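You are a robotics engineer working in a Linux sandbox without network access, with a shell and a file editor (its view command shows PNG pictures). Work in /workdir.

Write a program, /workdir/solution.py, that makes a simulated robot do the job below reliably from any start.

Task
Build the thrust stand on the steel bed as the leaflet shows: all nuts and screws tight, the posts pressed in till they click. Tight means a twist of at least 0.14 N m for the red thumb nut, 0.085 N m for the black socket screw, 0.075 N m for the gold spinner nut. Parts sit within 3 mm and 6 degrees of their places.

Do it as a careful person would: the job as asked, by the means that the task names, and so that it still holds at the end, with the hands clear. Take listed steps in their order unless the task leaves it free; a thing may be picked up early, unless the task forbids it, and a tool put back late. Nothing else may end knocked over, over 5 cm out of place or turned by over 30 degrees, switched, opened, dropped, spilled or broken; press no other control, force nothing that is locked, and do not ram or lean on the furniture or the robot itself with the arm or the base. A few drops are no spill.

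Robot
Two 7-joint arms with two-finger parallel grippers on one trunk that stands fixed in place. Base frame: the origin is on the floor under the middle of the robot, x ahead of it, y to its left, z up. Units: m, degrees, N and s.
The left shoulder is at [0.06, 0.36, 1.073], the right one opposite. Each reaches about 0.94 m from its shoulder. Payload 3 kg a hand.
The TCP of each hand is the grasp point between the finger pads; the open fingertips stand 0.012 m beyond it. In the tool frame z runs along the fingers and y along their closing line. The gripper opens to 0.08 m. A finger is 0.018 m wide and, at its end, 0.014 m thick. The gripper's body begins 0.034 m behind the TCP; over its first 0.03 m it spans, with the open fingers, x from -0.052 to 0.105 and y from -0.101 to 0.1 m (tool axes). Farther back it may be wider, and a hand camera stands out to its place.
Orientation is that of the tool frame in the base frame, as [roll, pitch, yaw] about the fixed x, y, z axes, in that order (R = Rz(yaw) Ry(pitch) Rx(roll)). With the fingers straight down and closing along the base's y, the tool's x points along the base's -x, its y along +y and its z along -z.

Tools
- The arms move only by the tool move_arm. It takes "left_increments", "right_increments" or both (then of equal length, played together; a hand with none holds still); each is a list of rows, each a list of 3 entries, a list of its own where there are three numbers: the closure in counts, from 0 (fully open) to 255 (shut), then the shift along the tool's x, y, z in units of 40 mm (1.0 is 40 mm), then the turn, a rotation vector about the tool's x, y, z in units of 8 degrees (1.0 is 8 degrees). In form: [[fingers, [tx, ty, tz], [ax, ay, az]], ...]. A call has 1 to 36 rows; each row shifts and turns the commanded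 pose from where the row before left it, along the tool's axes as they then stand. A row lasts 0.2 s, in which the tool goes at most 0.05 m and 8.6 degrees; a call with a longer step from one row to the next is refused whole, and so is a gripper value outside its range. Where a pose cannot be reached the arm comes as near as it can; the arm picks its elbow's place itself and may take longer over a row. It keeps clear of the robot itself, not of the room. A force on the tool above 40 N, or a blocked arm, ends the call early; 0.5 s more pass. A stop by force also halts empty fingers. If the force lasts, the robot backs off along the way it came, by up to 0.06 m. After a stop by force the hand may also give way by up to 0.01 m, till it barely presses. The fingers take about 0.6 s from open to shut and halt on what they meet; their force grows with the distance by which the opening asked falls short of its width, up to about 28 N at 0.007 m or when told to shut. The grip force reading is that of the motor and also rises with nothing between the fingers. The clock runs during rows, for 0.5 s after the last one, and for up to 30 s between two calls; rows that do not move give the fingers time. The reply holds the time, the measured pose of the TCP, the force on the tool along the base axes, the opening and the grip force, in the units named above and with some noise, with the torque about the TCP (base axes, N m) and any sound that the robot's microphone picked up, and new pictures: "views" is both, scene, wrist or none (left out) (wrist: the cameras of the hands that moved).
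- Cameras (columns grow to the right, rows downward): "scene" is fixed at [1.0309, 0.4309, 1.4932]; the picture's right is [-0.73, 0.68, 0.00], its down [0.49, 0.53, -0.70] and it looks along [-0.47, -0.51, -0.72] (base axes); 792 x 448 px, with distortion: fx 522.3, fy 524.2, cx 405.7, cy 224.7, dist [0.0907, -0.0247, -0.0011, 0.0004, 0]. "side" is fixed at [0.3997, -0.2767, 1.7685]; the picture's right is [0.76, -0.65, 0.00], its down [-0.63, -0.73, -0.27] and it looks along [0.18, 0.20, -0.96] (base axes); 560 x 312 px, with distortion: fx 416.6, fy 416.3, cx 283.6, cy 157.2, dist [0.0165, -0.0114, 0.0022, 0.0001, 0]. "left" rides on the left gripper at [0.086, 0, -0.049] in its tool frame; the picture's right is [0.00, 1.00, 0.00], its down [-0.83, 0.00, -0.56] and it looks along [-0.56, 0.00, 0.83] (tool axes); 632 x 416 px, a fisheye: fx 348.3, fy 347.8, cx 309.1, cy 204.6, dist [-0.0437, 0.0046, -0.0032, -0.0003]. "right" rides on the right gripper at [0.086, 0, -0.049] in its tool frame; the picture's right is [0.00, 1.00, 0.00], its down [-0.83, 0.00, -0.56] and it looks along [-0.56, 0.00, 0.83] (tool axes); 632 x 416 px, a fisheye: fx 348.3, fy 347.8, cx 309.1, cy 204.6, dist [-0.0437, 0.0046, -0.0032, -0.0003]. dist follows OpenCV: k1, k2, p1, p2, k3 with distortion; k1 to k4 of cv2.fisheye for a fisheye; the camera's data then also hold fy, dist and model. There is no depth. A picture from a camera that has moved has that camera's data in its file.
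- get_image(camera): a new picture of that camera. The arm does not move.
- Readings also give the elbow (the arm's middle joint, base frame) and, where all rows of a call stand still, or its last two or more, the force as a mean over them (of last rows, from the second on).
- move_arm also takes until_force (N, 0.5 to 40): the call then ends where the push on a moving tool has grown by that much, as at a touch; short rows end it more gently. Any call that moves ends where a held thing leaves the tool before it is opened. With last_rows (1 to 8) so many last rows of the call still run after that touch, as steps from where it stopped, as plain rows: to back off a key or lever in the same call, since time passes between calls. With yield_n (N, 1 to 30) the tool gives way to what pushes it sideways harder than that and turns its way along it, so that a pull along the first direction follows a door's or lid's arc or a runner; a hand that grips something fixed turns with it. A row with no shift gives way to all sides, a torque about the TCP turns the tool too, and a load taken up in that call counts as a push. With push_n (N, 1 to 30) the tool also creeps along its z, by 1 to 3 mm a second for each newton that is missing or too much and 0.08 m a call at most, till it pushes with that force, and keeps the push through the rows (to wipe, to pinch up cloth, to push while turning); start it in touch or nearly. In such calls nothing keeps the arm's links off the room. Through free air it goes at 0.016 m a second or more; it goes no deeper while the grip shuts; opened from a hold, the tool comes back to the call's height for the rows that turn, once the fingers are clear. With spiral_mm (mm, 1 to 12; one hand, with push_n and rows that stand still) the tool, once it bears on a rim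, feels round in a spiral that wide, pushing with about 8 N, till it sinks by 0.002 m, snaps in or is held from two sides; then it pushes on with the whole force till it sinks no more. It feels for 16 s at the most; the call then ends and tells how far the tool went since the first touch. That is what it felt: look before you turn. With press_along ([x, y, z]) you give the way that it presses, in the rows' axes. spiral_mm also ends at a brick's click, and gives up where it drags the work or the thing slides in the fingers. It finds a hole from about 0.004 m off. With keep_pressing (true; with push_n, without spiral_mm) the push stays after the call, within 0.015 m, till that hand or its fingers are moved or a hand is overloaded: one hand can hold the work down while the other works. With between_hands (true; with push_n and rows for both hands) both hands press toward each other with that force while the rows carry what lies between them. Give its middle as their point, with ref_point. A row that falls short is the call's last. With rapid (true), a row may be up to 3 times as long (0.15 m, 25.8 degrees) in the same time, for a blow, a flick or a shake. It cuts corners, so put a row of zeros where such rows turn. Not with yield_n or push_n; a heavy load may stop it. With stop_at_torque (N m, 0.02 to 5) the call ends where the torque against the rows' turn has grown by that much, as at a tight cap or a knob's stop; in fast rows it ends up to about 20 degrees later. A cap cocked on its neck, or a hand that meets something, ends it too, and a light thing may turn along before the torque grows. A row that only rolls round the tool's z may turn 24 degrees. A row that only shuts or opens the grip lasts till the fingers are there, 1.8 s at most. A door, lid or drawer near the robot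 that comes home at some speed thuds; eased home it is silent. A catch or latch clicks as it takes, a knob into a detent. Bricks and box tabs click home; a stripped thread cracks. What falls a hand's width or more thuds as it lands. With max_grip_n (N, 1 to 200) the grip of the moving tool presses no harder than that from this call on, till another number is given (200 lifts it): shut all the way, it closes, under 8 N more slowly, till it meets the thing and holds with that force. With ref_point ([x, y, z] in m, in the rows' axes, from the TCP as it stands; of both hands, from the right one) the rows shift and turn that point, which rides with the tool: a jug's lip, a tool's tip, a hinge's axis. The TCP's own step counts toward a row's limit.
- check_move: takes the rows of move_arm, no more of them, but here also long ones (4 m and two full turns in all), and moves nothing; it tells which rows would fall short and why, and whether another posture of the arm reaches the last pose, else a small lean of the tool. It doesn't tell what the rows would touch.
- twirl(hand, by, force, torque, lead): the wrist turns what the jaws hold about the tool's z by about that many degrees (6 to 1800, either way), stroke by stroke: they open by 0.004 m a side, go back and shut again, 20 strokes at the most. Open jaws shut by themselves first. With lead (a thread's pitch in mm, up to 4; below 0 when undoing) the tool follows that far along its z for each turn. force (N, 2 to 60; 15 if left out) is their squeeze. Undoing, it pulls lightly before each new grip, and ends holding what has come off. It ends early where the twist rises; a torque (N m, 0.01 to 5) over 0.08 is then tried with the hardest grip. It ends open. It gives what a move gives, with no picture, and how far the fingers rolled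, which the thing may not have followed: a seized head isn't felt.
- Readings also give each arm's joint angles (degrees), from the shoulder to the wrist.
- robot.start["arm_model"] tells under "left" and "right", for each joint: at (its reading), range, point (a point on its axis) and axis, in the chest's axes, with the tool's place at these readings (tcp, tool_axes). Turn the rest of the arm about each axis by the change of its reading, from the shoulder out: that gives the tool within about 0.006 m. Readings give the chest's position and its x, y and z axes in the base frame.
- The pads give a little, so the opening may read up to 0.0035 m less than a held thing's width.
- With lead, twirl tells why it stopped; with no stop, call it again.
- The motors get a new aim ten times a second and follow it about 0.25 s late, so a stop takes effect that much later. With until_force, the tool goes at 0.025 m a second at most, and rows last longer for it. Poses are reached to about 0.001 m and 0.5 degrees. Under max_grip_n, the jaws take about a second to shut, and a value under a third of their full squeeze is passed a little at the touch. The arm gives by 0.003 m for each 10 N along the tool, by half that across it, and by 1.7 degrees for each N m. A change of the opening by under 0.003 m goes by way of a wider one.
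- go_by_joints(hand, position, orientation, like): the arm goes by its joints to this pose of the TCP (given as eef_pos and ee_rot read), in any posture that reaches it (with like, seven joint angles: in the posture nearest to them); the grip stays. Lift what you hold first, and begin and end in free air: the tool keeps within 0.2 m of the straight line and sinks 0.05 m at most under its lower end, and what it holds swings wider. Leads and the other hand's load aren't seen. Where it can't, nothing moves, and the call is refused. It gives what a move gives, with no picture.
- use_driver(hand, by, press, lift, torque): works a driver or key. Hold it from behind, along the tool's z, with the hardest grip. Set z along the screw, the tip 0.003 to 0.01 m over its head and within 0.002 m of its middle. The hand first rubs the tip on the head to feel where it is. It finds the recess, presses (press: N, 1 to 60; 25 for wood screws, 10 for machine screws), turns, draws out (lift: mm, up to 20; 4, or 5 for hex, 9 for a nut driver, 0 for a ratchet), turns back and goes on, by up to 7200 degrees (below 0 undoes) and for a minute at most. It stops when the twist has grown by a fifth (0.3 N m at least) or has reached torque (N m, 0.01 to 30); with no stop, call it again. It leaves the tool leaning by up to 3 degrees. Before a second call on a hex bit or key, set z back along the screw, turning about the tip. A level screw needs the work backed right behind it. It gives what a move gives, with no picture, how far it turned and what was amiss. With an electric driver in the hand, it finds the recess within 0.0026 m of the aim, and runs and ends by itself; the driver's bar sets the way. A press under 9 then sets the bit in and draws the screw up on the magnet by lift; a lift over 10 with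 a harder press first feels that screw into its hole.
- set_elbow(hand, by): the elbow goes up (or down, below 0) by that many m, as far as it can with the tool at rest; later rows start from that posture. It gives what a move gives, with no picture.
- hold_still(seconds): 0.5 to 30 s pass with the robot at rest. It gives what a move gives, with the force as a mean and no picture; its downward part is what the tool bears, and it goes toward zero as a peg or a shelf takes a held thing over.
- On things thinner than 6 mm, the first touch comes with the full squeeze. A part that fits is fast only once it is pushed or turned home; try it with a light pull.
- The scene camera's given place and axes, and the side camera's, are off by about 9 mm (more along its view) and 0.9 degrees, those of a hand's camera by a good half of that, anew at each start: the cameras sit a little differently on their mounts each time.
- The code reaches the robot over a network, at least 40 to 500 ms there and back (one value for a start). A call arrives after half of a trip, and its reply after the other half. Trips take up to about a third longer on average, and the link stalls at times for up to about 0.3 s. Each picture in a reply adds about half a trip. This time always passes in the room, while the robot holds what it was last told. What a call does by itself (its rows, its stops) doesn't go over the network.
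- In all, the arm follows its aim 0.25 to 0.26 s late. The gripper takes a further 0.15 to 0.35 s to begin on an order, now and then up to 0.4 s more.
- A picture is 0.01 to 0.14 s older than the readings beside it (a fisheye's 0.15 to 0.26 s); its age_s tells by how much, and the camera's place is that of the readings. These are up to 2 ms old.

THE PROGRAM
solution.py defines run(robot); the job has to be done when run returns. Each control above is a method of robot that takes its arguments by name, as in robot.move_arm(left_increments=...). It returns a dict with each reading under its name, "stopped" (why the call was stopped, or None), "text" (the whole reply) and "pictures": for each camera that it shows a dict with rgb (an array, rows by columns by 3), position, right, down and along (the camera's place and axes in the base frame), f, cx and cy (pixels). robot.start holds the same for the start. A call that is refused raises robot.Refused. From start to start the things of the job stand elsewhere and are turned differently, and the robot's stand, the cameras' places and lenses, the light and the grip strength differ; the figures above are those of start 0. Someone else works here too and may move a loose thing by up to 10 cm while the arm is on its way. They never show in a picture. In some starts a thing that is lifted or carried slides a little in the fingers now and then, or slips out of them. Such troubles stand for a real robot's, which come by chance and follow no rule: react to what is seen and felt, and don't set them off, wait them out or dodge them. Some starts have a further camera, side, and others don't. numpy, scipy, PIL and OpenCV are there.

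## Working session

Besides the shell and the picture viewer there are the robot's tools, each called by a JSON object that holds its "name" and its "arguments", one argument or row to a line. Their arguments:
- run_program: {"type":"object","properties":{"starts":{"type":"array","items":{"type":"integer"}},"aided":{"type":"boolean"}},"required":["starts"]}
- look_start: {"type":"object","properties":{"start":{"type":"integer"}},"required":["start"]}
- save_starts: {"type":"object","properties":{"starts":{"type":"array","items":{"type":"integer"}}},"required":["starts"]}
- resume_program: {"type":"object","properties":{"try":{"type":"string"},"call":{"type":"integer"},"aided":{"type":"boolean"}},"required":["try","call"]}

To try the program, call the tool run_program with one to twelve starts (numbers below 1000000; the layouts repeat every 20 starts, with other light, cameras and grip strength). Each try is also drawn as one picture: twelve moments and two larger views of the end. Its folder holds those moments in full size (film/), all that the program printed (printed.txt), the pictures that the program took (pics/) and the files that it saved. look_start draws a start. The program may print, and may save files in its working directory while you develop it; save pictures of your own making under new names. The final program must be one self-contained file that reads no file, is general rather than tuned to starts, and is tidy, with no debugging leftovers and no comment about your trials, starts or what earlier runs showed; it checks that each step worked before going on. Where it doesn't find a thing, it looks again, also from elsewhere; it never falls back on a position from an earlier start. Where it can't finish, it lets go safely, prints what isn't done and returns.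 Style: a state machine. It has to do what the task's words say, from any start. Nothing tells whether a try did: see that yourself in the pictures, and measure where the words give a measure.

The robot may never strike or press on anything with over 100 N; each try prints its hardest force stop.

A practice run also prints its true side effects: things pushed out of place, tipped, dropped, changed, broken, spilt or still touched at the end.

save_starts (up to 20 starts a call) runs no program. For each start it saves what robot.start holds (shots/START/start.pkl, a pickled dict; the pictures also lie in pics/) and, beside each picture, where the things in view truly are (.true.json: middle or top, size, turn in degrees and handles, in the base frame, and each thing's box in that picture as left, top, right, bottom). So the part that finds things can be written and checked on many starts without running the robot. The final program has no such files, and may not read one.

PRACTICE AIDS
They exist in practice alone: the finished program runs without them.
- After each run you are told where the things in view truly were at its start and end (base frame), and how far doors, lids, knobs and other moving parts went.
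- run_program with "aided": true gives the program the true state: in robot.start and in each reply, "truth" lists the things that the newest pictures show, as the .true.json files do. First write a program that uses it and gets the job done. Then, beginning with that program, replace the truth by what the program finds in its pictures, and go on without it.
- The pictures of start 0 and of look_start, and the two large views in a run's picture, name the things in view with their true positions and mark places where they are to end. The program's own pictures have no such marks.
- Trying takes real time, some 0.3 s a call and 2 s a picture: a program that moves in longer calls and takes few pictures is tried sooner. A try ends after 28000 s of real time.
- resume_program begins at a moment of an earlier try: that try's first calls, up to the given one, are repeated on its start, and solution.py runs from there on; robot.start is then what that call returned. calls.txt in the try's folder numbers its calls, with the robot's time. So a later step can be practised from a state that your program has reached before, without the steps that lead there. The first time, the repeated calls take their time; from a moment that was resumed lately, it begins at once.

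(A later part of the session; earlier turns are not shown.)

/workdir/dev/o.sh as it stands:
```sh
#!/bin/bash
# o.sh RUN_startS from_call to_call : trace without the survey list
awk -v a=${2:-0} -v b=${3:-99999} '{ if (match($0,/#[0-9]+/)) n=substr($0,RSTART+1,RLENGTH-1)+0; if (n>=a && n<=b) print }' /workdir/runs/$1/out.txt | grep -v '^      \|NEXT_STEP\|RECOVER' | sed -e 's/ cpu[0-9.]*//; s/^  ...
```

```bash
cd /workdir/dev; sed -n 1,470p p7_job.py
```

```text
# --------------------------------------------------------------------------
# The job, as the leaflet shows it
# --------------------------------------------------------------------------

@dataclass(eq=False)
class Step:
    """One part and its place. Lengths are in millimetres."""
    part: str
    base: str
    place: tuple          # in the frame of the base
    entry: float          # height over the place at which the part meets its guide
    loose: float = 0.0    # height at which it is let go, before it is fastened
    lean: float = 0.0     # degrees by which it is set leaning
    lead: float = 0.0     # pitch of a nut that the fingers turn
    torque: float = 0.0   # twist that tightens it, with a margin
    push: float = 0.0     # force that presses it home

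    @property
    def perches(self):
        """Whether the part would fall off if it were let go before its first turns."""
        return self.entry - self.loose < 2

    @property
    def thread(self):
        """Degrees by which a nut turns from loose to tight."""
        return 360 * self.loose / self.lead


DRIVER_HOME = Step("driver", "driver stand", (0, 0, 4), 40)
DRIVER_ASIDE = Step("driver", "driver stand", (-92, 0, 3), 11, lean=4)
LEAFLET_STEPS = (
    Step("spacer", "bed", (np.mean(STUDS), 0, 0), 46),
    Step("load cell", "bed", (0, 0, 12), 34),
    *(Step("thumb nut", "bed", (x, 0, 34), 12, loose=6.5, lead=1.0, torque=0.2) for x in STUDS),
    Step("motor", "load cell", (0, 0, 14), 8),
    *(Step("screw", "load cell", (x, 0, 16), 12, loose=5, torque=0.13) for x in sorted(SCREW_HOLES)),
    DRIVER_HOME,
    Step("propeller", "load cell", (0, 0, 48), 14),
    Step("spinner nut", "load cell", (0, 0, 57), 5.5, loose=4.5, lead=0.8, torque=0.12),
    *(Step("post", "bed", (x, y, -8), 8, loose=1.7, push=20) for x, y in GUARD_SPOTS),
    Step("guard ring", "bed", (0, 0, 55.5), 12, loose=4.5),
)
PROPELLER_STEP = next(step for step in LEAFLET_STEPS if step.part == "propeller")
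*POST_STEPS, RING_STEP = GUARD_STEPS = LEAFLET_STEPS[-4:]
SCREW_STEPS = [step for step in LEAFLET_STEPS if step.part == "screw"]
LOOSE_PARTS = ("guard ring", "load cell", "motor", "spacer", "propeller", "thumb nut", "spinner nut", "screw")
SUPPORTS = {"bed": 10, "propeller stand": 13, "load cell": 44}  # heights on which a part may lie
SPARE_HOLE_LEAN = 11

FIRST_LOOKS = ((0.5, -0.25), (0.5, 0.0), (0.6, -0.2), (0.5, -0.4))
PARKING = {"left": pointing_down((0.30, 0.62, 1.15)), "right": pointing_down((0.48, -0.34, 1.12))}
SURVEY_LOOKS = ((-0.1, -0.22, -25), (-0.1, 0.0, -25), (-0.1, 0.24, -25),
                (0.1, 0.24, -10), (0.1, 0.0, -10), (0.1, -0.22, -10))
CALIBRATION_LOOKS = ((0.2, -90, 0), (0.15, -90, -25), (0.2, 0, 15), (0.2, 0, -30),
                     (0.15, 90, -25), (0.2, 90, 0), (0.18, 170, -15))
MOUNT_DOUBT = spread(5, 5, 7, 0.6, 0.6, 0.6)
MOST_SETBACKS = 12


def hover_height(kind, pose, tool):
    """How far over a tool pose the fingers are well clear of the thing between them."""
    return max(70 * MM, apply(pose, kind.shape.corners)[:, 2].max() - tool[2, 3] + 40 * MM)


def hover_pose(thing, grasp):
    tool = thing.pose @ inverse(grasp.approach)
    return raised(tool, hover_height(thing.kind, thing.pose, tool))


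class State(enum.Enum):
    PREPARE = enum.auto()
    SURVEY = enum.auto()
    NEXT_STEP = enum.auto()
    LOCATE = enum.auto()
    GRIP = enum.auto()
    STAGE = enum.auto()
    SHOVE = enum.auto()
    DRIVE = enum.auto()
    CARRY = enum.auto()
    SET_IN = enum.auto()
    CHECK = enum.auto()
    TWIRL = enum.auto()
    PRESS = enum.auto()
    RECOVER = enum.auto()
    INSPECT = enum.auto()
    ALIGN = enum.auto()
    GIVE_UP = enum.auto()
    DONE = enum.auto()


class Builder:
    """The state machine. Each state is the method of its name and returns the next state."""

    def __init__(self, robot):
        self.right, self.left = Hand(robot, "right"), Hand(robot, "left")
        self.hand = self.right
        self.bench = Bench()
        self.first_view = None
        self.surveyed = False
        self.step = self.thing = self.goal = None
        self.agenda = list(LEAFLET_STEPS)
        self.seated = {}       # step -> the thing that sits at its place
        self.fastened = set()
        self.done = set()
        self.turned = 0.0      # degrees by which the present nut has been turned on
        self.setbacks = 0

    def run(self):
        state = State.PREPARE
        while state is not State.DONE:
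            try:
                state = getattr(self, state.name.lower())()
            except Trouble as trouble:
                print(f"Setback: {trouble}.")
                if isinstance(trouble, Dropped):
                    self.lose(self.hand.load, self.hand.pose @ self.hand.hold)
                    self.hand.load = None
                self.setbacks += 1
                state = State.RECOVER
            except Exception as fault:
                print(f"Fault: {fault!r}.")
                self.setbacks += 4
                state = State.DONE if state is State.GIVE_UP else State.RECOVER
            if self.setbacks > MOST_SETBACKS and state is not State.DONE:
                state = State.GIVE_UP

    # ---- Looking -----------------------------------------------------------

    def look_at(self, target, reach, yaw=0.0, tilt=0.0, earlier=()):
        """A list with one view of the point, or with none if the hand can't get there."""
        tool = plan_view(self.bench, self.right, np.array(target), reach, yaw, tilt, earlier)
        if tool is None:
            return []
        self.right.ask_opening(FULL_OPENING)
        travel(self.bench, self.right, tool)
        return [self.right.look()]

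    def look_from_sides(self, target, reach, yaws=None):
        """Views of a point from some sides; unless told, from the hand's own and one across it."""
        own, views = wrap(yaw_of(self.right.aim) - 180), []
        for yaw in yaws or (own, own - math.copysign(90, own - 30)):
            views += self.look_at(target, reach, yaw, 0 if views else -10, views)
        return views

    def look_round(self, yaw=0.0):
        middle = self.bench.named("bed")[0].centre
        return [view for x, y, tilt in SURVEY_LOOKS
                for view in self.look_at((middle[0] + x, middle[1] + y, self.bench.height), 0.3, yaw, tilt)]

    def find_loose_parts(self, views):
        """Gives a pose to each loose part that has none yet and shows in the views."""
        bench = self.bench
        for name in LOOSE_PARTS:
            missing = [thing for thing in bench.named(name) if thing.pose is None]
            support = SUPPORTS["propeller stand"] * MM * (name == "propeller")
            fits = bench.detect(KINDS[name], views, bench.area(), support, count=6 * len(missing)) if missing else []
            for thing in missing:
                score, pose = best_of([fit for fit in fits if bench.overlap(thing.kind.shape, fit[1]) < 2 * MM])
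                thing.pose = pose if score > SURE_MERIT else None

    def calibrate(self, views, reaches, marks_only=False):
        """Fits the camera's mount and the bed together; what else is known moves with the bed."""
        bed = self.bench.named("bed")[0]
        pose = refine(BED, bed.pose, views, bed.pose, spread(10, 10, 5, yaw=2), self.bench.blockers(bed),
                      reaches, marks_only, MOUNT_DOUBT)
        correction = pose @ inverse(bed.pose)
        for thing in self.bench.known():
            thing.pose = correction @ thing.pose
        self.bench.height = pose[2, 3] - 10 * MM

    def track(self, views):
        """Keeps the places of the bed and the holders under the hand up to date."""
        hand = self.hand
        held = [(hand.load.kind.shape, hand.pose @ hand.hold)] if hand.load else []
        for base in self.bench.known():
            below = np.hypot(*(base.centre - hand.pose[:3, 3])[:2]) < base.kind.shape.radius
            if views and below and base.kind.name in ("bed", "rack", "driver stand"):
                self.bench.track(base, views, held)

    def measure(self, thing):
        """Takes the place of a part on which others are to sit."""
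        views = self.look_from_sides(apply(thing.pose, (0, 0, 0.02)), 0.15)
        self.track(views)
        shape, blockers = thing.kind.shape, self.bench.blockers(thing)
        level = flat(*thing.pose[:2, 3], self.bench.height + 22 * MM, yaw_of(thing.pose))
        score, pose = settle_on(thing.kind, level, views, blockers, 3) if views else (0, None)
        if score < LEAST_MERIT:
            raise Trouble(f"the {thing.kind.name} can't be seen in its place")
        thing.pose = refine(shape, pose, views, pose, spread(0.5, 0.5, yaw=0.3), blockers, (1.5, 1, 1), True)

    def holders(self, kind):
        """Poses in which a thing of a kind would stand in a holder or sit on its guide."""
        poses = []
        if kind.name == "post":
            poses += [rack.pose @ shift(x * MM, 0, 6 * MM) for rack in self.bench.named("rack") for x in RACK_HOLES]
        if kind.name == "driver":
            poses += [seat for yaw in (0, -20, 20) for seat in self.seats(DRIVER_HOME, yaw)] + self.seats(DRIVER_ASIDE)
        elif self.step and self.step.part == kind.name:
            poses += [raised(self.place(self.step), height * MM) for height in np.arange(0, self.step.entry + 5, 5)]
        taken = [thing.pose for thing in self.bench.known() if thing.kind is kind]
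        return [pose for pose in poses if all(distance(pose, other) > 8 * MM for other in taken)]

    def fit_in_holder(self, kind, pose, views, skip=None):
        lean = min(8.0, 0.4 / kind.shape.radius)
        yaw = lean * (kind.period > 0)
        return fit_within(kind.shape, pose, views, self.bench.blockers(skip), kind.shape.centre * (1, 1, 0),
                          spread(0, 0, 3, lean / 2, lean / 2, yaw), spread(0.6, 0.6, 2, lean / 2, lean / 2, yaw))

    def candidates(self, kind, views, area, guesses=(), thorough=True):
        """(merit, pose) pairs for the ways in which a thing may lie in an area, best first: in
        a holder, flat on something or, failing that in a thorough search, propped against something."""
        bench, shape = self.bench, kind.shape
        fits = [self.fit_in_holder(kind, pose, nearest_views(apply(pose, shape.centre), views) or views)
                for pose in self.holders(kind) if common_area(area, area_round(apply(pose, shape.centre), 5 * MM))]
        supports = [(0.0, common_area(area, bench.area()))]
        for name, height in SUPPORTS.items():
            for below in bench.named(name):
                if below.pose is not None and (name != "load cell" or below in self.seated.values()):
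                    corners = apply(below.pose, below.kind.shape.corners)
                    reach = zip(corners.min(0) - shape.radius / 2, corners.max(0) + shape.radius / 2)
                    supports.append((height * MM, common_area(area, reach)))
        for falls, count in ((kind.rests, 6), (kind.propped_rests, 1))[:1 + thorough]:
            found = [fit for (height, part), fall in itertools.product(supports, falls) if part
                     for fit in bench.detect(kind, views, part, height, fall, count)]
            likeliest = [pose for _, pose in sorted(found, key=lambda fit: -fit[0])[:4]]
            fits += found + [bench.fit_propped(kind, pose, views) for pose in likeliest + list(guesses)]
            if fits:
                middle = best_of(fits)[1] @ shift(*shape.centre)
                fits += [bench.fit_propped(kind, middle @ turn(axis, 180) @ shift(*-shape.centre), views) for axis in "xyz"]
            if best_of(fits)[0] > SURE_MERIT:
                break
        return sorted(fits, key=lambda fit: -fit[0])

    def check_neighbours(self, views, area):
        """Looks for the loose parts in an area that a falling one has knocked from their places."""
        bench = self.bench
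        if PROPELLER_STEP in self.seated:
            self.propeller_swing(views)
        for thing in bench.known():
            if thing.kind.name in LOOSE_PARTS and thing not in self.seated.values():
                blockers, around = bench.blockers(thing), area_round(thing.centre, 60 * MM)
                if (common_area(area, area_round(thing.centre, MM))
                        and share_in_sight(thing.kind.shape, thing.pose, views, blockers) > 0.5
                        and settle_on(thing.kind, thing.pose, views, blockers, 3)[0] < LEAST_MERIT):
                    self.lose(thing)
                    score, pose = best_of(self.candidates(thing.kind, views, around, thorough=False))
                    thing.pose = pose if score > SURE_MERIT else None

    def propeller_swing(self, views):
        """By how many degrees the propeller has swung out of line on its shaft; the views bring that up to date."""
        propeller, place = self.seated[PROPELLER_STEP], self.place(PROPELLER_STEP)
        score, pose = best_of([self.fit_in_holder(propeller.kind, place @ turn("z", yaw), views, propeller)
                               for yaw in range(0, 180, 10) if views])
        if score > LEAST_MERIT:
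            propeller.pose = pose
        return wrap(yaw_of(inverse(place) @ propeller.pose), 180)

    def examine(self, thing, pose):
        """Looks closely at a spot where the thing may be; gives its pose there, or None."""
        middle = apply(pose, thing.kind.shape.centre)
        yaws = [yaw + 25 * (int(self.setbacks) % 3) for yaw in (-95, 25, 145)]
        thing.pose = pose
        try:
            views = self.look_from_sides(middle, 0.13 + 0.7 * thing.kind.shape.radius, yaws)
        finally:
            thing.pose = None
        score, pose = best_of(self.candidates(thing.kind, views, area_round(middle, 20 * MM), [pose]) if views else [])
        return pose if score > SURE_MERIT - 0.015 * self.setbacks else None

    def likely_poses(self, thing):
        """Where a lost thing may be: where it was left, near there, or anywhere on the bench."""
        bench, shape = self.bench, thing.kind.shape

        def likeliest(views, area, thorough):
            middles = []
            for score, pose in self.candidates(thing.kind, views, area, thorough=thorough) if views else ():
                middle = apply(pose, shape.centre)
                if score > LEAST_MERIT / 2 and len(middles) < 3:
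                    if all(np.linalg.norm(middle - other) > 20 * MM for other in middles):
                        middles.append(middle)
                        yield pose

        if thing.last_pose is not None:
            if apply(thing.last_pose, shape.corners)[:, 2].min() < bench.height + 15 * MM:
                yield thing.last_pose
            spot = (*apply(thing.last_pose, shape.centre)[:2], bench.height + 20 * MM)
            views, area = self.look_from_sides(spot, 0.27), area_round(spot, 0.13)
            self.check_neighbours(views, area)
            yield from likeliest(views, area, True)
        yield from likeliest(self.look_round(yaw=(0, 45, -45)[int(self.setbacks) % 3]), bench.area(), False)

    def look_again_at(self, thing):
        """Brings the pose of a thing under the hand up to date, unless other things hide it."""
        views, shape = [self.hand.look()], thing.kind.shape
        self.track(views)
        blockers = self.bench.blockers(thing)
        if share_in_sight(shape, thing.pose, views, blockers) < 0.3:
            return
        if shape.height > 50 * MM and lean_of(thing.pose) < 20:
            score, pose = self.fit_in_holder(thing.kind, thing.pose, views, thing)
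        else:
            score, pose = settle_on(thing.kind, thing.pose, views, blockers, 4)
        if score < (LEAST_MERIT if self.setbacks else SURE_MERIT):
            self.lose(thing)
            raise Trouble(f"the {thing.kind.name} is no longer where it was")
        thing.pose = pose

    def look_at_load(self):
        """Brings the pose of the held thing up to date; tells how far it has shifted, as far as is known."""
        hand, shape = self.hand, self.hand.load.kind.shape
        view = hand.look()
        score, pose = fit_in_fingers(shape, hand.pose @ hand.hold, view, hand.grasp.contact)
        before = hand.hold
        if score > LEAST_MERIT:
            hand.hold = inverse(hand.pose) @ pose
        self.track([view])
        if score < LEAST_MERIT / 2:
            return np.inf
        return np.linalg.norm(apply(hand.hold, shape.corners) - apply(before, shape.corners), axis=1).max()

    # ---- Places ------------------------------------------------------------

    def place(self, step):
        return self.bench.named(step.base)[0].pose @ shift(*(np.array(step.place) * MM))

    def seats(self, step, yaw=0.0):
        """The ways in which a part that has been set in may have come to rest."""
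        place = self.place(step) @ turn("z", yaw)
        if step.lead:
            return [raised(place, height * MM) for height in np.arange(0, step.entry + 1, 5)]
        if step.lean:
            return [place] + [place @ turn("z", side) @ turn("y", SPARE_HOLE_LEAN) @ turn("z", -side)
                              for side in range(0, 360, 30)]
        return [raised(place, step.loose / 3 * MM)]

    def open_steps(self):
        """The present step, and those that may take its turn as they need a part of the same kind."""
        step = self.step
        return [step] + [other for other in self.agenda if other.part == step.part != "driver"
                         and other is not step and other not in self.seated]

    def goals(self):
        """The poses in which the present part may be set in, however it is held, and their costs."""
        period = self.thing.kind.period
        yaws = np.arange(0, 360, period if period > 60 else 7.5)
        options = list(itertools.product(enumerate(self.open_steps()), yaws))
        poses = np.array([raised(self.place(step), step.loose * MM) @ turn("x", step.lean) @ turn("z", yaw)
                          for (_, step), yaw in options])
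        costs = np.array([6.0 * rank + 10 * (step.part == "driver" and yaw != 0) for (rank, step), yaw in options])
        return lambda holds: (poses, costs)

    def take_turn(self, step):
        """Makes a step the present one, ahead of that which was."""
        first, second = self.agenda.index(self.step), self.agenda.index(step)
        self.agenda[first], self.agenda[second] = step, self.step
        self.step = step

    def sits(self, step, pose, height_mm):
        """Whether a pose is at the step's place, or no more than so high over it."""
        relative, kind = inverse(self.place(step)) @ pose, KINDS[step.part]
        turned = abs(wrap(yaw_of(relative), kind.period)) if kind.period > 60 else 0.0
        heights = apply(relative, kind.shape.corners)[:, 2] - kind.shape.corners[:, 2]
        return (np.hypot(*relative[:2, 3]) < 2.5 * MM and turned < 5 and lean_of(relative) < 10 + 2 * step.lean
                and -5 * MM < heights.mean() < height_mm * MM and heights.max() < (height_mm + 2) * MM)

    def is_in(self, pose):
        """Whether the present part is far enough in to be fastened, or to stay."""
        step = self.step
        return self.sits(step, pose, step.entry + 1.5 if step.lead or step in GUARD_STEPS else step.loose + 2.5)

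    def posts_are_fast(self):
        """Whether as many clicks hold as there are posts in the bed."""
        return self.right.clicks + self.left.clicks >= sum(step in self.seated for step in POST_STEPS)

    def is_threaded(self, step):
        """Whether a nut or screw was last known to be some way along its thread."""
        return step.torque and self.sits(step, self.seated[step].pose, step.loose - 1.5)

    def driver_is_in_the_way(self):
        driver = self.bench.named("driver")[0]
        return (self.thing is not driver and driver.pose is not None and self.sits(DRIVER_HOME, driver.pose, 5)
                and distance(driver.pose, self.thing.pose) < 0.14)

    def plan_driver_detour(self):
        """Has the driver wait in a spare hole of its stand till the present step is done."""
        self.agenda.insert(self.agenda.index(self.step), replace(DRIVER_ASIDE))
        if DRIVER_HOME in self.done:
            self.done.remove(DRIVER_HOME)
            self.agenda.remove(DRIVER_HOME)
            self.agenda.insert(self.agenda.index(self.step) + 1, DRIVER_HOME)

    # ---- Handling ----------------------------------------------------------

    def lose(self, thing, last_pose=None):
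        thing.pose, thing.last_pose = None, thing.pose if last_pose is None else last_pose
        self.seated = {step: other for step, other in self.seated.items() if other is not thing}

    def snag(self, tool, what):
        """A trouble that makes later plans shun this pose of the tool."""
        self.bench.snags.append(tool)
        return Trouble(what)

    def park(self, hand):
        travel(self.bench, hand, PARKING[hand.side])

    def come_down_to(self, tool):
        """Brings the open fingers down round something, from above it."""
        hand = self.hand
        touched = hand.lower(hand.aim[2, 3] - tool[2, 3] - 25 * MM)
        if not touched:
            hand.home_in(raised(tool, 25 * MM))
            touched = hand.lower(hand.pose[2, 3] - tool[2, 3])
        return not touched or hand.pose[2, 3] - tool[2, 3] < 1.5 * MM

    def pick_up(self, grasp):
        """Grips the present part from above and lifts it."""
        hand, thing = self.hand, self.thing
        tool = thing.pose @ inverse(grasp.approach)
        self.lose(thing)
        if not self.come_down_to(tool):
            raise self.snag(tool, f"the fingers met something on their way to the {thing.kind.name}")
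        hand.set_opening(0)
        if not -4.5 * MM < hand.opening - grasp.width < 3 * MM or hand.opening < 2 * MM:
            hand.set_opening(grasp.opening)
            raise self.snag(tool, f"the fingers did not get the {thing.kind.name}")
        x, _, z = apply(inverse(hand.pose) @ tool, grasp.contact) - grasp.contact
        hand.load, hand.grasp, hand.hold = thing, grasp, shift(x, 0, z) @ grasp.hold
        if not hand.ease_to(raised(hand.aim, 45 * MM), 14):
            hand.let_go(grasp.opening)
            raise self.snag(tool, f"the {thing.kind.name} does not come free")

    def carry_over(self, goals, height):
        """Takes the load to above the best of its goals, and tells which that is."""
        hand = self.hand
        poses, costs = goals(hand.hold[None])
        poses, costs = poses.reshape(-1, 4, 4), costs.ravel()
        tools = poses @ inverse(hand.hold)
        index = easiest(self.bench, hand, tools, (hand.grasp.width, hand.grasp.opening), costs)
        if index is None:
            index = easiest(self.bench, hand, raised(tools, 4 * MM), hand.opening + 4 * MM, costs)
        if index is not None:
            travel(self.bench, hand, raised(tools[index], height))
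            return poses[index]
        return None

    def put_aside(self):
        """Sets the load down on a free spot of the mat."""
        hand, thing = self.hand, self.hand.load
        goal = self.carry_over(set_downs(self.bench, (self.right, hand), thing), 50 * MM)
        hand.lower(52 * MM if goal is not None else hand.pose[2, 3] - self.bench.height, stride=3 * MM)
        self.lose(thing, hand.pose @ hand.hold)
        hand.let_go(hand.grasp.opening)
        hand.rise(hover_height(thing.kind, thing.last_pose, hand.pose))

    def holds_end_on(self):
        """Whether the load's axis lies along the tool's, as it must to be turned."""
        return lean_of(self.hand.hold) > 177 and np.hypot(*self.hand.hold[:2, 3]) < 3 * MM

    def turn_nut(self):
        """Turns the nut between the fingers on, for as long as one call lasts.
        Fingers that slip round it are asked for less of a margin."""
        hand, step = self.hand, self.step
        slipping = self.turned > 1.4 * step.thread
        self.turned += hand.twirl(1800, step.lead, step.torque * (0.82 if slipping else 1))
        if "rose to the torque" in hand.stop:
            self.fastened.add(step)
        elif slipping or hand.stop:
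            self.setbacks += 1.5
```

```bash
cd /workdir/dev; sed -n 470,900p p7_job.py
```

```text
            self.setbacks += 1.5

    def turn_screw(self, step, tip):
        """Drives the screw under the tip; tells whether the twist has stopped it."""
        hand = self.hand
        for _ in range(12):
            hand.work_driver(3600, step.torque)
            if hand.stop or np.hypot(*apply(inverse(self.place(step)) @ hand.pose, tip)[:2]) > 3.5 * MM:
                break
            self.seated[step].pose = raised(self.place(step), step.loose / 2 * MM)
            upright = pointing_down(apply(hand.pose, tip), yaw_of(hand.pose) - 180) @ shift(*-tip)
            hand.follow([upright])
            hand.home_in(upright, tip)
        return "twist" in hand.stop

    def feel_in(self, height, guided):
        """Takes the load down its guide; height() tells how far it has yet to go."""
        hand, step = self.hand, self.step
        hand.lower(height() + 2 * MM, stride=2 * MM)
        if height() > max(guided - 2.5 * MM, 2 * MM):
            hand.push_down(step.push or 7, spiral_mm=min(6, 3 + self.setbacks))
        elif step.push:
            hand.push_down(step.push, ARM_SPLAY)
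        before = guided - 0.5 * MM
        while 1.5 * MM < height() < before - 2 * MM:
            before = height()
            hand.push_down(step.push or 6)

    def after_seating(self, pose):
        """Notes that the present part sits at its place, and tells what it needs next."""
        step, thing = self.step, self.thing
        thing.pose, self.seated[step] = pose, thing
        if step.lead:
            slack = 4.5 if self.turned > 0.6 * step.thread else 2
            if not (step in self.fastened and self.sits(step, pose, slack)):
                return State.TWIRL
        if step in GUARD_STEPS and self.setbacks < MOST_SETBACKS - 2:
            if not (self.posts_are_fast() and self.sits(step, pose, 2.5)):
                return State.PRESS
        if step.part == "driver":
            self.seated.pop(step)
            if step is DRIVER_HOME and not self.fastened.issuperset(SCREW_STEPS):
                return State.NEXT_STEP
        self.done.add(step)
        return State.NEXT_STEP

    # ---- The states --------------------------------------------------------

    def prepare(self):
        """Clears the left arm away and finds the bed."""
        self.bench = Bench()
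        self.park(self.left)
        for x, y in FIRST_LOOKS:
            self.right.ask_opening(FULL_OPENING)
            travel(self.bench, self.right, pointing_down((x, y, 1.15), 0, -15) @ shift(*-CAMERA_ON_TOOL))
            self.first_view = self.right.look()
            views = [self.first_view]
            score, pose = best_of(self.bench.detect(KINDS["bed"], views, area_round((0.62, -0.2), 0.4, 0.55)))
            if pose is not None:
                score, _ = fit_within(BED, pose, views, (), BED.centre, spread(4, 4, 16), spread(5, 5, 8, 1, 1, 1))
            if score > SURE_MERIT:
                self.bench.add("bed", pose)
                self.bench.find_mat(views)
                return State.SURVEY
        raise Trouble("the steel bed is not in sight")

    def survey(self):
        """Finds everything on the bench, and how the hand's camera sits."""
        bench = self.bench
        bench.unseen_height = KINDS["driver"].shape.height + 15 * MM
        views = [self.first_view] + self.look_round()
        self.calibrate(views, (12, 10, 8, 6, 4, 3, 2, 1.5, 1))
        bench.find_mat(views)
        for name in ("leaflet", "driver stand", "rack"):
            score, pose = best_of(bench.detect(KINDS[name], views, bench.mat, count=8))
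            if score < LEAST_MERIT:
                raise Trouble(f"the {name} is not in sight")
            bench.add(name, pose)
        bench.add("driver", bench.named("driver stand")[0].pose @ shift(z=4 * MM))
        for pose in self.holders(KINDS["post"]):
            bench.add("post", pose)
        bench.unseen_height = MOTOR.height
        bed = bench.named("bed")[0]
        close = [view for look in CALIBRATION_LOOKS for view in self.look_at(bed.pose[:3, 3], *look)]
        self.calibrate(views + close, (24, 20, 16, 12, 10, 8, 6, 4, 3, 2, 1.5, 1))
        self.calibrate(views + close, (2, 1.5, 1, 1), marks_only=True)
        if len(close) < 3 or merit(BED, bed.pose, close, bench.blockers(bed)) < SURE_MERIT:
            raise Trouble("the views of the bed do not agree")
        bench.find_mat(views)
        for step in LEAFLET_STEPS:
            if step.part in LOOSE_PARTS:
                bench.add(step.part)
        self.find_loose_parts(views)
        for yaw in (60, -60):
            if len(bench.known()) < len(bench.things):
                self.find_loose_parts(self.look_round(yaw))
        for propeller in (thing for thing in bench.named("propeller") if thing.pose is not None):
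            score, pose = best_of(bench.detect(KINDS["propeller stand"], views, area_round(propeller.centre, 0.04)))
            bench.add("propeller stand", pose if score > LEAST_MERIT / 2 else None)
        bench.unseen_height = 0.0
        self.surveyed = True
        return State.NEXT_STEP

    def next_step(self):
        waiting = [step for step in self.agenda if step not in self.done]
        if not waiting:
            return State.INSPECT
        step = waiting[0]
        if step is not self.step:
            if step.part == "motor":
                self.measure(self.bench.named(step.base)[0])
            if not self.seated.keys() & POST_STEPS:
                self.right.clicks = self.left.clicks = 0
            self.step, self.setbacks, self.bench.snags = step, 0, []
        if step in self.seated:
            self.thing = self.seated[step]
            return State.CHECK
        spare = [thing for thing in self.bench.named(step.part) if thing not in self.seated.values()]
        if self.thing not in spare:
            self.thing = min(spare, key=lambda thing: thing.pose is None)
        return State.LOCATE if self.thing.pose is None else State.GRIP

    def locate(self):
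        """Searches for the present part: where it was last, then all over the bench."""
        thing, bench = self.thing, self.bench
        bench.unseen_height = thing.kind.shape.height + 5 * MM
        try:
            found = (self.examine(thing, guess) for guess in self.likely_poses(thing))
            pose = next((pose for pose in found if pose is not None), None)
        finally:
            bench.unseen_height = 0.0
        if pose is None:
            self.setbacks += 2
            raise Trouble(f"the {thing.kind.name} can't be found")
        thing.pose = pose
        return self.after_seating(pose) if self.is_in(pose) else State.NEXT_STEP

    def grip(self):
        """Looks at the part once more from just above, and picks it up."""
        hand, thing = self.hand, self.thing
        for looks in itertools.count():
            grasp = plan_grasp(self.bench, hand, thing, self.goals(), self.step.perches)
            if grasp is None:
                return State.STAGE
            hover = hover_pose(thing, grasp)
            stays = distance(hand.aim, hover) < 8 * MM and angle_between(hand.aim, hover) < 30
            hand.ask_opening(grasp.opening)
            travel(self.bench, hand, hover)
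            if looks > (0 if stays else 2):
                break
            self.look_again_at(thing)
        self.pick_up(grasp)
        self.look_at_load()
        return State.DRIVE if self.step is DRIVER_HOME else State.CARRY

    def stage(self):
        """Moves a part that can't go straight to its place to a free spot, and turns it toward upright."""
        thing = self.thing
        for hand in (self.right, self.left):
            grasp = plan_grasp(self.bench, hand, thing, set_downs(self.bench, (self.right, hand), thing))
            if grasp is not None:
                break
            if self.driver_is_in_the_way():
                self.plan_driver_detour()
                return State.NEXT_STEP
        else:
            return State.SHOVE
        self.setbacks += 1
        if hand is self.left:
            self.park(self.right)
        self.hand = hand
        hand.ask_opening(grasp.opening)
        travel(self.bench, hand, hover_pose(thing, grasp))
        self.pick_up(grasp)
        if hand is self.right:
            self.look_at_load()
        self.put_aside()
        return State.RECOVER

    def shove(self):
        """Pushes a part that no hand can grip where it lies into the open."""
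        hand, thing = self.hand, self.thing
        stroke = plan_shove(self.bench, hand, thing)
        self.setbacks += 1.5
        if stroke is None:
            self.lose(thing)
            raise Trouble(f"no hand can get at the {self.step.part}")
        start, end = stroke
        height = hover_height(thing.kind, thing.pose, start)
        hand.ask_opening(0)
        travel(self.bench, hand, raised(start, height))
        self.lose(thing)
        if not self.come_down_to(start):
            raise self.snag(start, f"the fingers met something behind the {self.step.part}")
        hand.ease_to(end, 6)
        gone = (hand.pose - start)[:3, 3] * (1, 1, 0)
        thing.last_pose = shift(*gone) @ thing.last_pose
        self.bench.snags.append(start)
        hand.follow([shift(*(-3 * MM * unit(gone))) @ hand.aim])
        hand.rise(height)
        return State.RECOVER

    def drive(self):
        """Tightens the next loose screw with the driver that the hand holds."""
        hand = self.hand
        step = next((step for step in SCREW_STEPS if step not in self.fastened), None)
        if step not in self.seated or lean_of(hand.hold) < 170:
            return State.CARRY

        def head():
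            return apply(self.place(step), (0, 0, SCREW.height))

        def over_head(yaw):
            return pointing_down(head() + (step.loose + 4.5) * MM * UP, yaw) @ shift(*-hand.hold[:3, 3])

        yaws = range(0, 360, 15)
        index = easiest(self.bench, hand, [over_head(yaw) for yaw in yaws], hand.opening)
        if index is None:
            raise Trouble("the driver can't be brought over the screw")
        travel(self.bench, hand, raised(over_head(yaws[index]), 30 * MM))
        self.look_at_load()
        if lean_of(hand.hold) < 177.5:
            self.setbacks += 1
            return State.CARRY
        start, tip = over_head(yaws[index]), hand.hold[:3, 3]
        if not self.come_down_to(start):
            raise Trouble("the driver's tip met something over the screw")
        hand.home_in(start, tip)
        stopped = self.turn_screw(step, tip)
        if not stopped:
            hand.lower(20 * MM)
        depth = head()[2] - apply(hand.pose, tip)[2]
        hand.rise(40 * MM)
        if stopped and depth > 1.5 * MM:
            self.seated[step].pose = self.place(step)
            self.fastened.add(step)
            return State.DRIVE
        if depth > 4 * MM and not self.is_threaded(step):
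            self.lose(self.seated[step])
            self.done.discard(step)
            raise Trouble("the screw is no longer in its hole")
        raise Trouble("the screw is not tight yet")

    def carry(self):
        """Takes the part to above its place and sees how it sits in the fingers."""
        for _ in range(3):
            goal = self.carry_over(self.goals(), (self.step.entry - self.step.loose + 35) * MM)
            if goal is None:
                break
            self.take_turn(min(self.open_steps(), key=lambda step: distance(self.place(step), goal)))
            self.goal = inverse(self.place(self.step)) @ goal
            if self.look_at_load() < 4 * MM:
                if self.holds_end_on() or not self.step.perches:
                    return State.SET_IN
                break
        self.put_aside()
        raise Trouble(f"the {self.step.part} has to be gripped anew")

    def set_in(self):
        """Lowers the part on to its guide, feels it in and lets go."""
        hand, step, centre = self.hand, self.step, self.thing.kind.shape.centre
        goal, guided = self.place(step) @ self.goal, (step.entry - step.loose) * MM
        tool = goal @ inverse(hand.hold)
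        start = raised(tool, guided + 3 * MM)

        def height():
            return (apply(hand.pose @ hand.hold, centre) - apply(goal, centre))[2]

        foot, over = apply(hand.hold, centre * (1, 1, 0)), raised(tool, hand.aim[2, 3] - tool[2, 3])
        hand.follow([over])
        hand.home_in(over, foot)
        if hand.lower(hand.pose[2, 3] - start[2, 3]) and height() > guided + 5 * MM:
            raise self.snag(tool, f"the {step.part} touched something too early")
        hand.home_in(start, foot)
        self.feel_in(height, guided)
        if height() > 2.5 * MM:
            self.look_at_load()
            if height() > max(2.5 * MM, 0.4 * guided):
                if self.setbacks % 4 == 3 and step.part != "driver":
                    hand.rise(guided + 10 * MM)
                    self.put_aside()
                raise self.snag(tool, f"the {step.part} did not go in")
        self.thing.pose, self.seated[step], self.turned = goal, self.thing, 0.0
        if step.perches:
            hand.load = None
            self.turn_nut()
        hand.let_go(hand.grasp.opening)
        hand.rise(60 * MM)
        return State.CHECK

    def check(self):
        """Sees that the part sits at its place. A screw hardly shows on the
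        black mount; it has been felt to go in, and the driver will feel it again."""
        step, thing = self.step, self.thing
        over_it = np.hypot(*(self.hand.pose[:2, 3] - thing.centre[:2])) < thing.kind.shape.radius + 10 * MM
        for from_here in (True, False)[not over_it:]:
            views = [self.hand.look()] if from_here else self.look_from_sides(thing.centre, 0.13 + thing.kind.shape.radius)
            self.track(views)
            if step in SCREW_STEPS:
                return self.after_seating(thing.pose)
            seats = self.seats(step, yaw_of(inverse(self.place(step)) @ thing.pose))
            score, pose = best_of([self.fit_in_holder(thing.kind, seat, views, thing) for seat in seats if views])
            if score > SURE_MERIT - 0.08 and self.is_in(pose):
                return self.after_seating(pose)
        if self.is_threaded(step):
            self.setbacks += 1
            return self.after_seating(thing.pose)
        self.lose(thing)
        raise Trouble(f"the {step.part} is not seen at its place")

    def twirl(self):
        """Grips the nut anew and turns it on; one that has bound too high up is first backed off."""
        hand, step, nut = self.hand, self.step, self.thing
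        place = self.place(step)
        spot = (*place[:2, 3], max(nut.pose[2, 3], place[2, 3]) + 15.5 * MM)
        opening = nut.kind.grips[0][0] + 12 * MM
        tools = [pointing_down(spot, yaw) for yaw in range(0, 360, 15)]
        index = easiest(self.bench, hand, tools, opening, skip=nut)
        if index is None:
            raise Trouble(f"the fingers can't get round the {step.part}")
        hand.ask_opening(opening)
        travel(self.bench, hand, raised(tools[index], 50 * MM))
        if not self.come_down_to(tools[index]):
            raise Trouble(f"the fingers met something on their way to the {step.part}")
        if step in self.fastened:
            self.fastened.remove(step)
            self.turned += hand.twirl(-300, step.lead, 2 * step.torque)
            self.setbacks += 2
        self.turn_nut()
        hand.set_opening(opening)
        hand.rise(50 * MM)
        return State.CHECK

    def press(self):
        """Presses on one post after the other with the shut fingers, through the
        ring if that is on, till all have clicked and the present part is down."""
        hand, thing = self.hand, self.thing
        is_down = self.sits(self.step, thing.pose, 2.5)
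        top = POST.height + 4 * MM * (RING_STEP in self.seated)
        hand.ask_opening(0)
        for step in (step for step in reversed(POST_STEPS) if step in self.seated):
            spot = apply(self.place(step), (0, 0, top)) + FINGERTIP_BEYOND * UP
            tools = [pointing_down(spot + 6 * MM * UP, yaw) for yaw in range(0, 360, 30)]
            index = easiest(self.bench, hand, raised(np.array(tools), 12 * MM * (not is_down)), 0)
            if index is None:
                raise Trouble("the fingers can't get at a post")
            travel(self.bench, hand, raised(tools[index], 25 * MM))
            self.come_down_to(raised(tools[index], -3 * MM))
            hand.push_down(min(28, 15 + 2 * self.setbacks), ARM_SPLAY)
            hand.rise(30 * MM)
            if is_down and self.posts_are_fast():
                break
        self.setbacks += 1
        self.look_at(thing.centre, 0.13 + thing.kind.shape.radius, wrap(yaw_of(hand.aim) - 180))
        return State.CHECK

    def recover(self):
        """Gets the hands clear and takes the job up again."""
        hand = self.hand
        if hand.pose[2, 3] < self.bench.height + 0.2:
            hand.rise(50 * MM)
        if hand is self.left:
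            if hand.load:
                self.put_aside()
            self.park(hand)
            self.hand = self.right
        if not self.surveyed:
            return State.PREPARE
        if self.hand.load:
            return State.DRIVE if self.step is DRIVER_HOME else State.CARRY
        return State.NEXT_STEP

    def inspect(self):
        """Takes a last look at the finished stand and clears the hand away."""
        views = self.look_from_sides(self.place(RING_STEP)[:3, 3], 0.22)
        self.track(views)
        if abs(self.propeller_swing(views)) > 3 and self.setbacks < MOST_SETBACKS - 2:
            return State.ALIGN
        ring = self.seated[RING_STEP]
        if views:
            _, ring.pose = self.fit_in_holder(ring.kind, ring.pose, views, ring)
        faults = [f"the {step.part} is not quite at its place" for step in (PROPELLER_STEP, RING_STEP)
                  if not self.sits(step, self.seated[step].pose, 3)]
        if not self.posts_are_fast():
            faults.append("a post was not heard to click")
        self.park(self.right)
        print("Not done: " + "; ".join(faults) + "." if faults else "The thrust stand is built.")
        return State.DONE

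    def align(self):
        """Swings the propeller back into line, with a blade between the fingers."""
        hand, propeller, opening = self.hand, self.seated[PROPELLER_STEP], 26 * MM
        hub, swing = shift(*propeller.pose[:3, 3]), self.propeller_swing([])
        tools = [propeller.pose @ turn("z", side) @ pointing_down((36 * MM, -MM, 10 * MM), yaw)
                 for side in (0, 180) for yaw in (0, 180)]
        arcs = np.array([[hub @ turn("z", angle) @ inverse(hub) @ tool for angle in np.linspace(0, -swing, 12)]
                         for tool in tools])
        costs = strains(self.bench, hand, arcs.reshape(-1, 4, 4), opening, propeller).reshape(len(arcs), -1).max(1)
        self.setbacks += 3
        if not np.isfinite(costs.min()):
            raise Trouble("the fingers can't get at the propeller")
        arc = arcs[costs.argmin()]
        hand.ask_opening(opening)
        travel(self.bench, hand, raised(arc[0], 60 * MM))
        if not self.come_down_to(arc[0]):
            raise Trouble("the fingers met something on their way to the propeller")
        hand.set_opening(16 * MM)
        hand.follow(arc[1:])
        hand.set_opening(opening)
        hand.rise(60 * MM)
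        return State.INSPECT

    def give_up(self):
        """Lets go safely and tells what is not done."""
        for action in (self.put_aside,) * bool(self.hand.load) + (lambda: self.park(self.hand),):
            try:
                action()
            except Trouble as trouble:
                print(f"Setback: {trouble}.")
        undone = [step.part for step in LEAFLET_STEPS
                  if step not in self.done or (step in SCREW_STEPS and step not in self.fastened)]
        print("Not done: " + ", ".join(undone) + ".")
        return State.DONE


def run(robot):
    Builder(robot).run()
```

```bash
cd /workdir/dev; cat f.sh lg.sh; ./f.sh 020_start75 600 700 200 | head -120
```

```text
#!/bin/bash
# f.sh RUN_startS from to : trace without bed tracking lines
./o.sh $1 ${2:-0} ${3:-99999} ${4:-150} | grep -v ' bed err\| posture \|^#[0-9]* settle [0-9.]* ([^)]*) \(rack\|driver stand\)' | uniq
#!/bin/bash
# compact log view: lg.sh RUN_startS from to width
sed -n "${2:-1},${3:-\$}p" /workdir/runs/$1/log.txt | sed -e "s/'right_increments': //; s/'left_increments': /L /; s/'hand': 'right', //; s/'position.*'like': [^]]*]//; s/move_arm //; s/the commanded pose is now the measured one//; s/'//g; s/, /,/g; s/press_along: \[[^]]*\]//; s/ \[[0-9]*\] / /; s/; the commanded pose now lies[^|]*//; s/the force on the tool changed by as much as was asked/TOUCH/g; s/ (right hand)//g; s/STOP stopped in row [0-9]*: \(.\{20\}\)[^|]*stopped in row/STOP/" | { if [ -z "$Q" ]; then sed -e 's/ q\[[^]]*\]//; s/ M\[[^]]*\]//'; else cat; fi; } | cut -c1-${4:-420}
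#603 t1892 CHECK post sb0.0
#604 holder 0.80 (568.1,-135.3,743.4 y67.5 l1.1) rel (0.4,0.1,1.9 y157.5 l1.1) post err(-0.6,0.9,1.4) yaw0.0 tl0
#604 t1893 GRIP guard ring sb0.0
grasp right tool(625.8,141.0,754.5 y55.7 l0.0) [0. 0. 4.] open20
#606 settle 0.81 (684.5,100.9,739.5 y115.7 l0.0) guard ring err(0.2,0.4,-0.5) yaw-0.3 tl0
grasp right tool(697.7,30.7,754.5 y10.7 l0.0) [0. 0. 4.] open20
#608 settle 0.84 (684.7,101.0,739.5 y116.0 l0.0) guard ring err(0.5,0.5,-0.5) yaw-0.0 tl0
grasp right tool(698.4,30.9,754.5 y11.0 l0.0) [0. 0. 4.] open20
#618 in hand 0.57 moved(4.6,0.8,-0.4) turned 0.9 guard ring err(0.3,0.7,-1.1) yaw3.6 tl0
#618 t1916 CARRY guard ring sb0.0
#620 in hand 0.61 moved(0.1,0.1,-0.0) turned 0.1 guard ring err(-0.4,0.6,-0.3) yaw3.7 tl0
#620 t1923 SET_IN guard ring sb0.0
#635 in hand 0.49 moved(-0.3,-0.3,0.9) turned 1.2 guard ring err(-0.3,1.1,-1.9) yaw3.9 tl6
!! #635 Trouble the guard ring did not go in
#636 t1945 CARRY guard ring sb1.0
#638 in hand 0.65 moved(0.1,-0.7,-1.0) turned 0.5 guard ring err(0.5,-0.5,-1.3) yaw3.1 tl1
#638 t1951 SET_IN guard ring sb1.0
#646 in hand 0.64 moved(0.0,-0.1,0.9) turned 0.2 guard ring err(1.2,-0.9,-1.2) yaw3.5 tl1
!! #646 Trouble the guard ring did not go in
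#647 t1964 CARRY guard ring sb2.0
#649 in hand 0.69 moved(-0.0,0.1,-0.7) turned 0.3 guard ring err(0.7,-0.4,-0.3) yaw3.5 tl1
#649 t1967 SET_IN guard ring sb2.0
#660 in hand 0.71 moved(0.1,-0.0,0.8) turned 0.3 guard ring err(0.9,-0.8,-1.0) yaw3.5 tl1
!! #660 Trouble the guard ring did not go in
#661 t1983 CARRY guard ring sb3.0
#663 in hand 0.60 moved(-0.1,-0.2,-0.8) turned 0.3 guard ring err(0.2,1.3,-1.0) yaw3.3 tl1
#663 t1989 SET_IN guard ring sb3.0
#673 in hand 0.55 moved(0.1,0.2,0.6) turned 0.3 guard ring err(-0.3,1.4,-1.7) yaw3.7 tl1
!! #679 Trouble the guard ring did not go in
#680 t2013 LOCATE guard ring sb4.0
swing -2.9 propeller err(-0.2,0.7,0.5) yaw-3.0 tl0
#684 candidates 0.50(636.0,-175.2,815.9 y-92.9 l4.8) 0.44(636.7,-174.9,812.2 y-92.3 l3.8) 0.36(635.7,-175.3,818.0 y-93.0 l2.5)
#692 candidates 0.76(637.6,-175.7,813.7 y-92.1 l5.4) 0.40(636.4,-175.6,809.2 y-91.2 l2.2) 0.38(636.4,-174.9,811.7 y-92.7 l3.9)
#692 examine (637.6,-175.7,813.7 y-92.1 l5.4) guard ring err(-0.4,-0.3,-0.4) yaw-0.1 tl6
#692 t2046 GRIP guard ring sb4.0
grasp right tool(599.7,-237.3,822.9 y148.0 l5.4) [0. 0. 4.] open20
#694 settle 0.78 (637.7,-175.9,813.7 y-92.4 l5.4) guard ring err(-0.4,-0.5,-0.4) yaw-0.4 tl6
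grasp right tool(599.4,-237.3,822.9 y147.7 l5.4) [0. 0. 4.] open20
```

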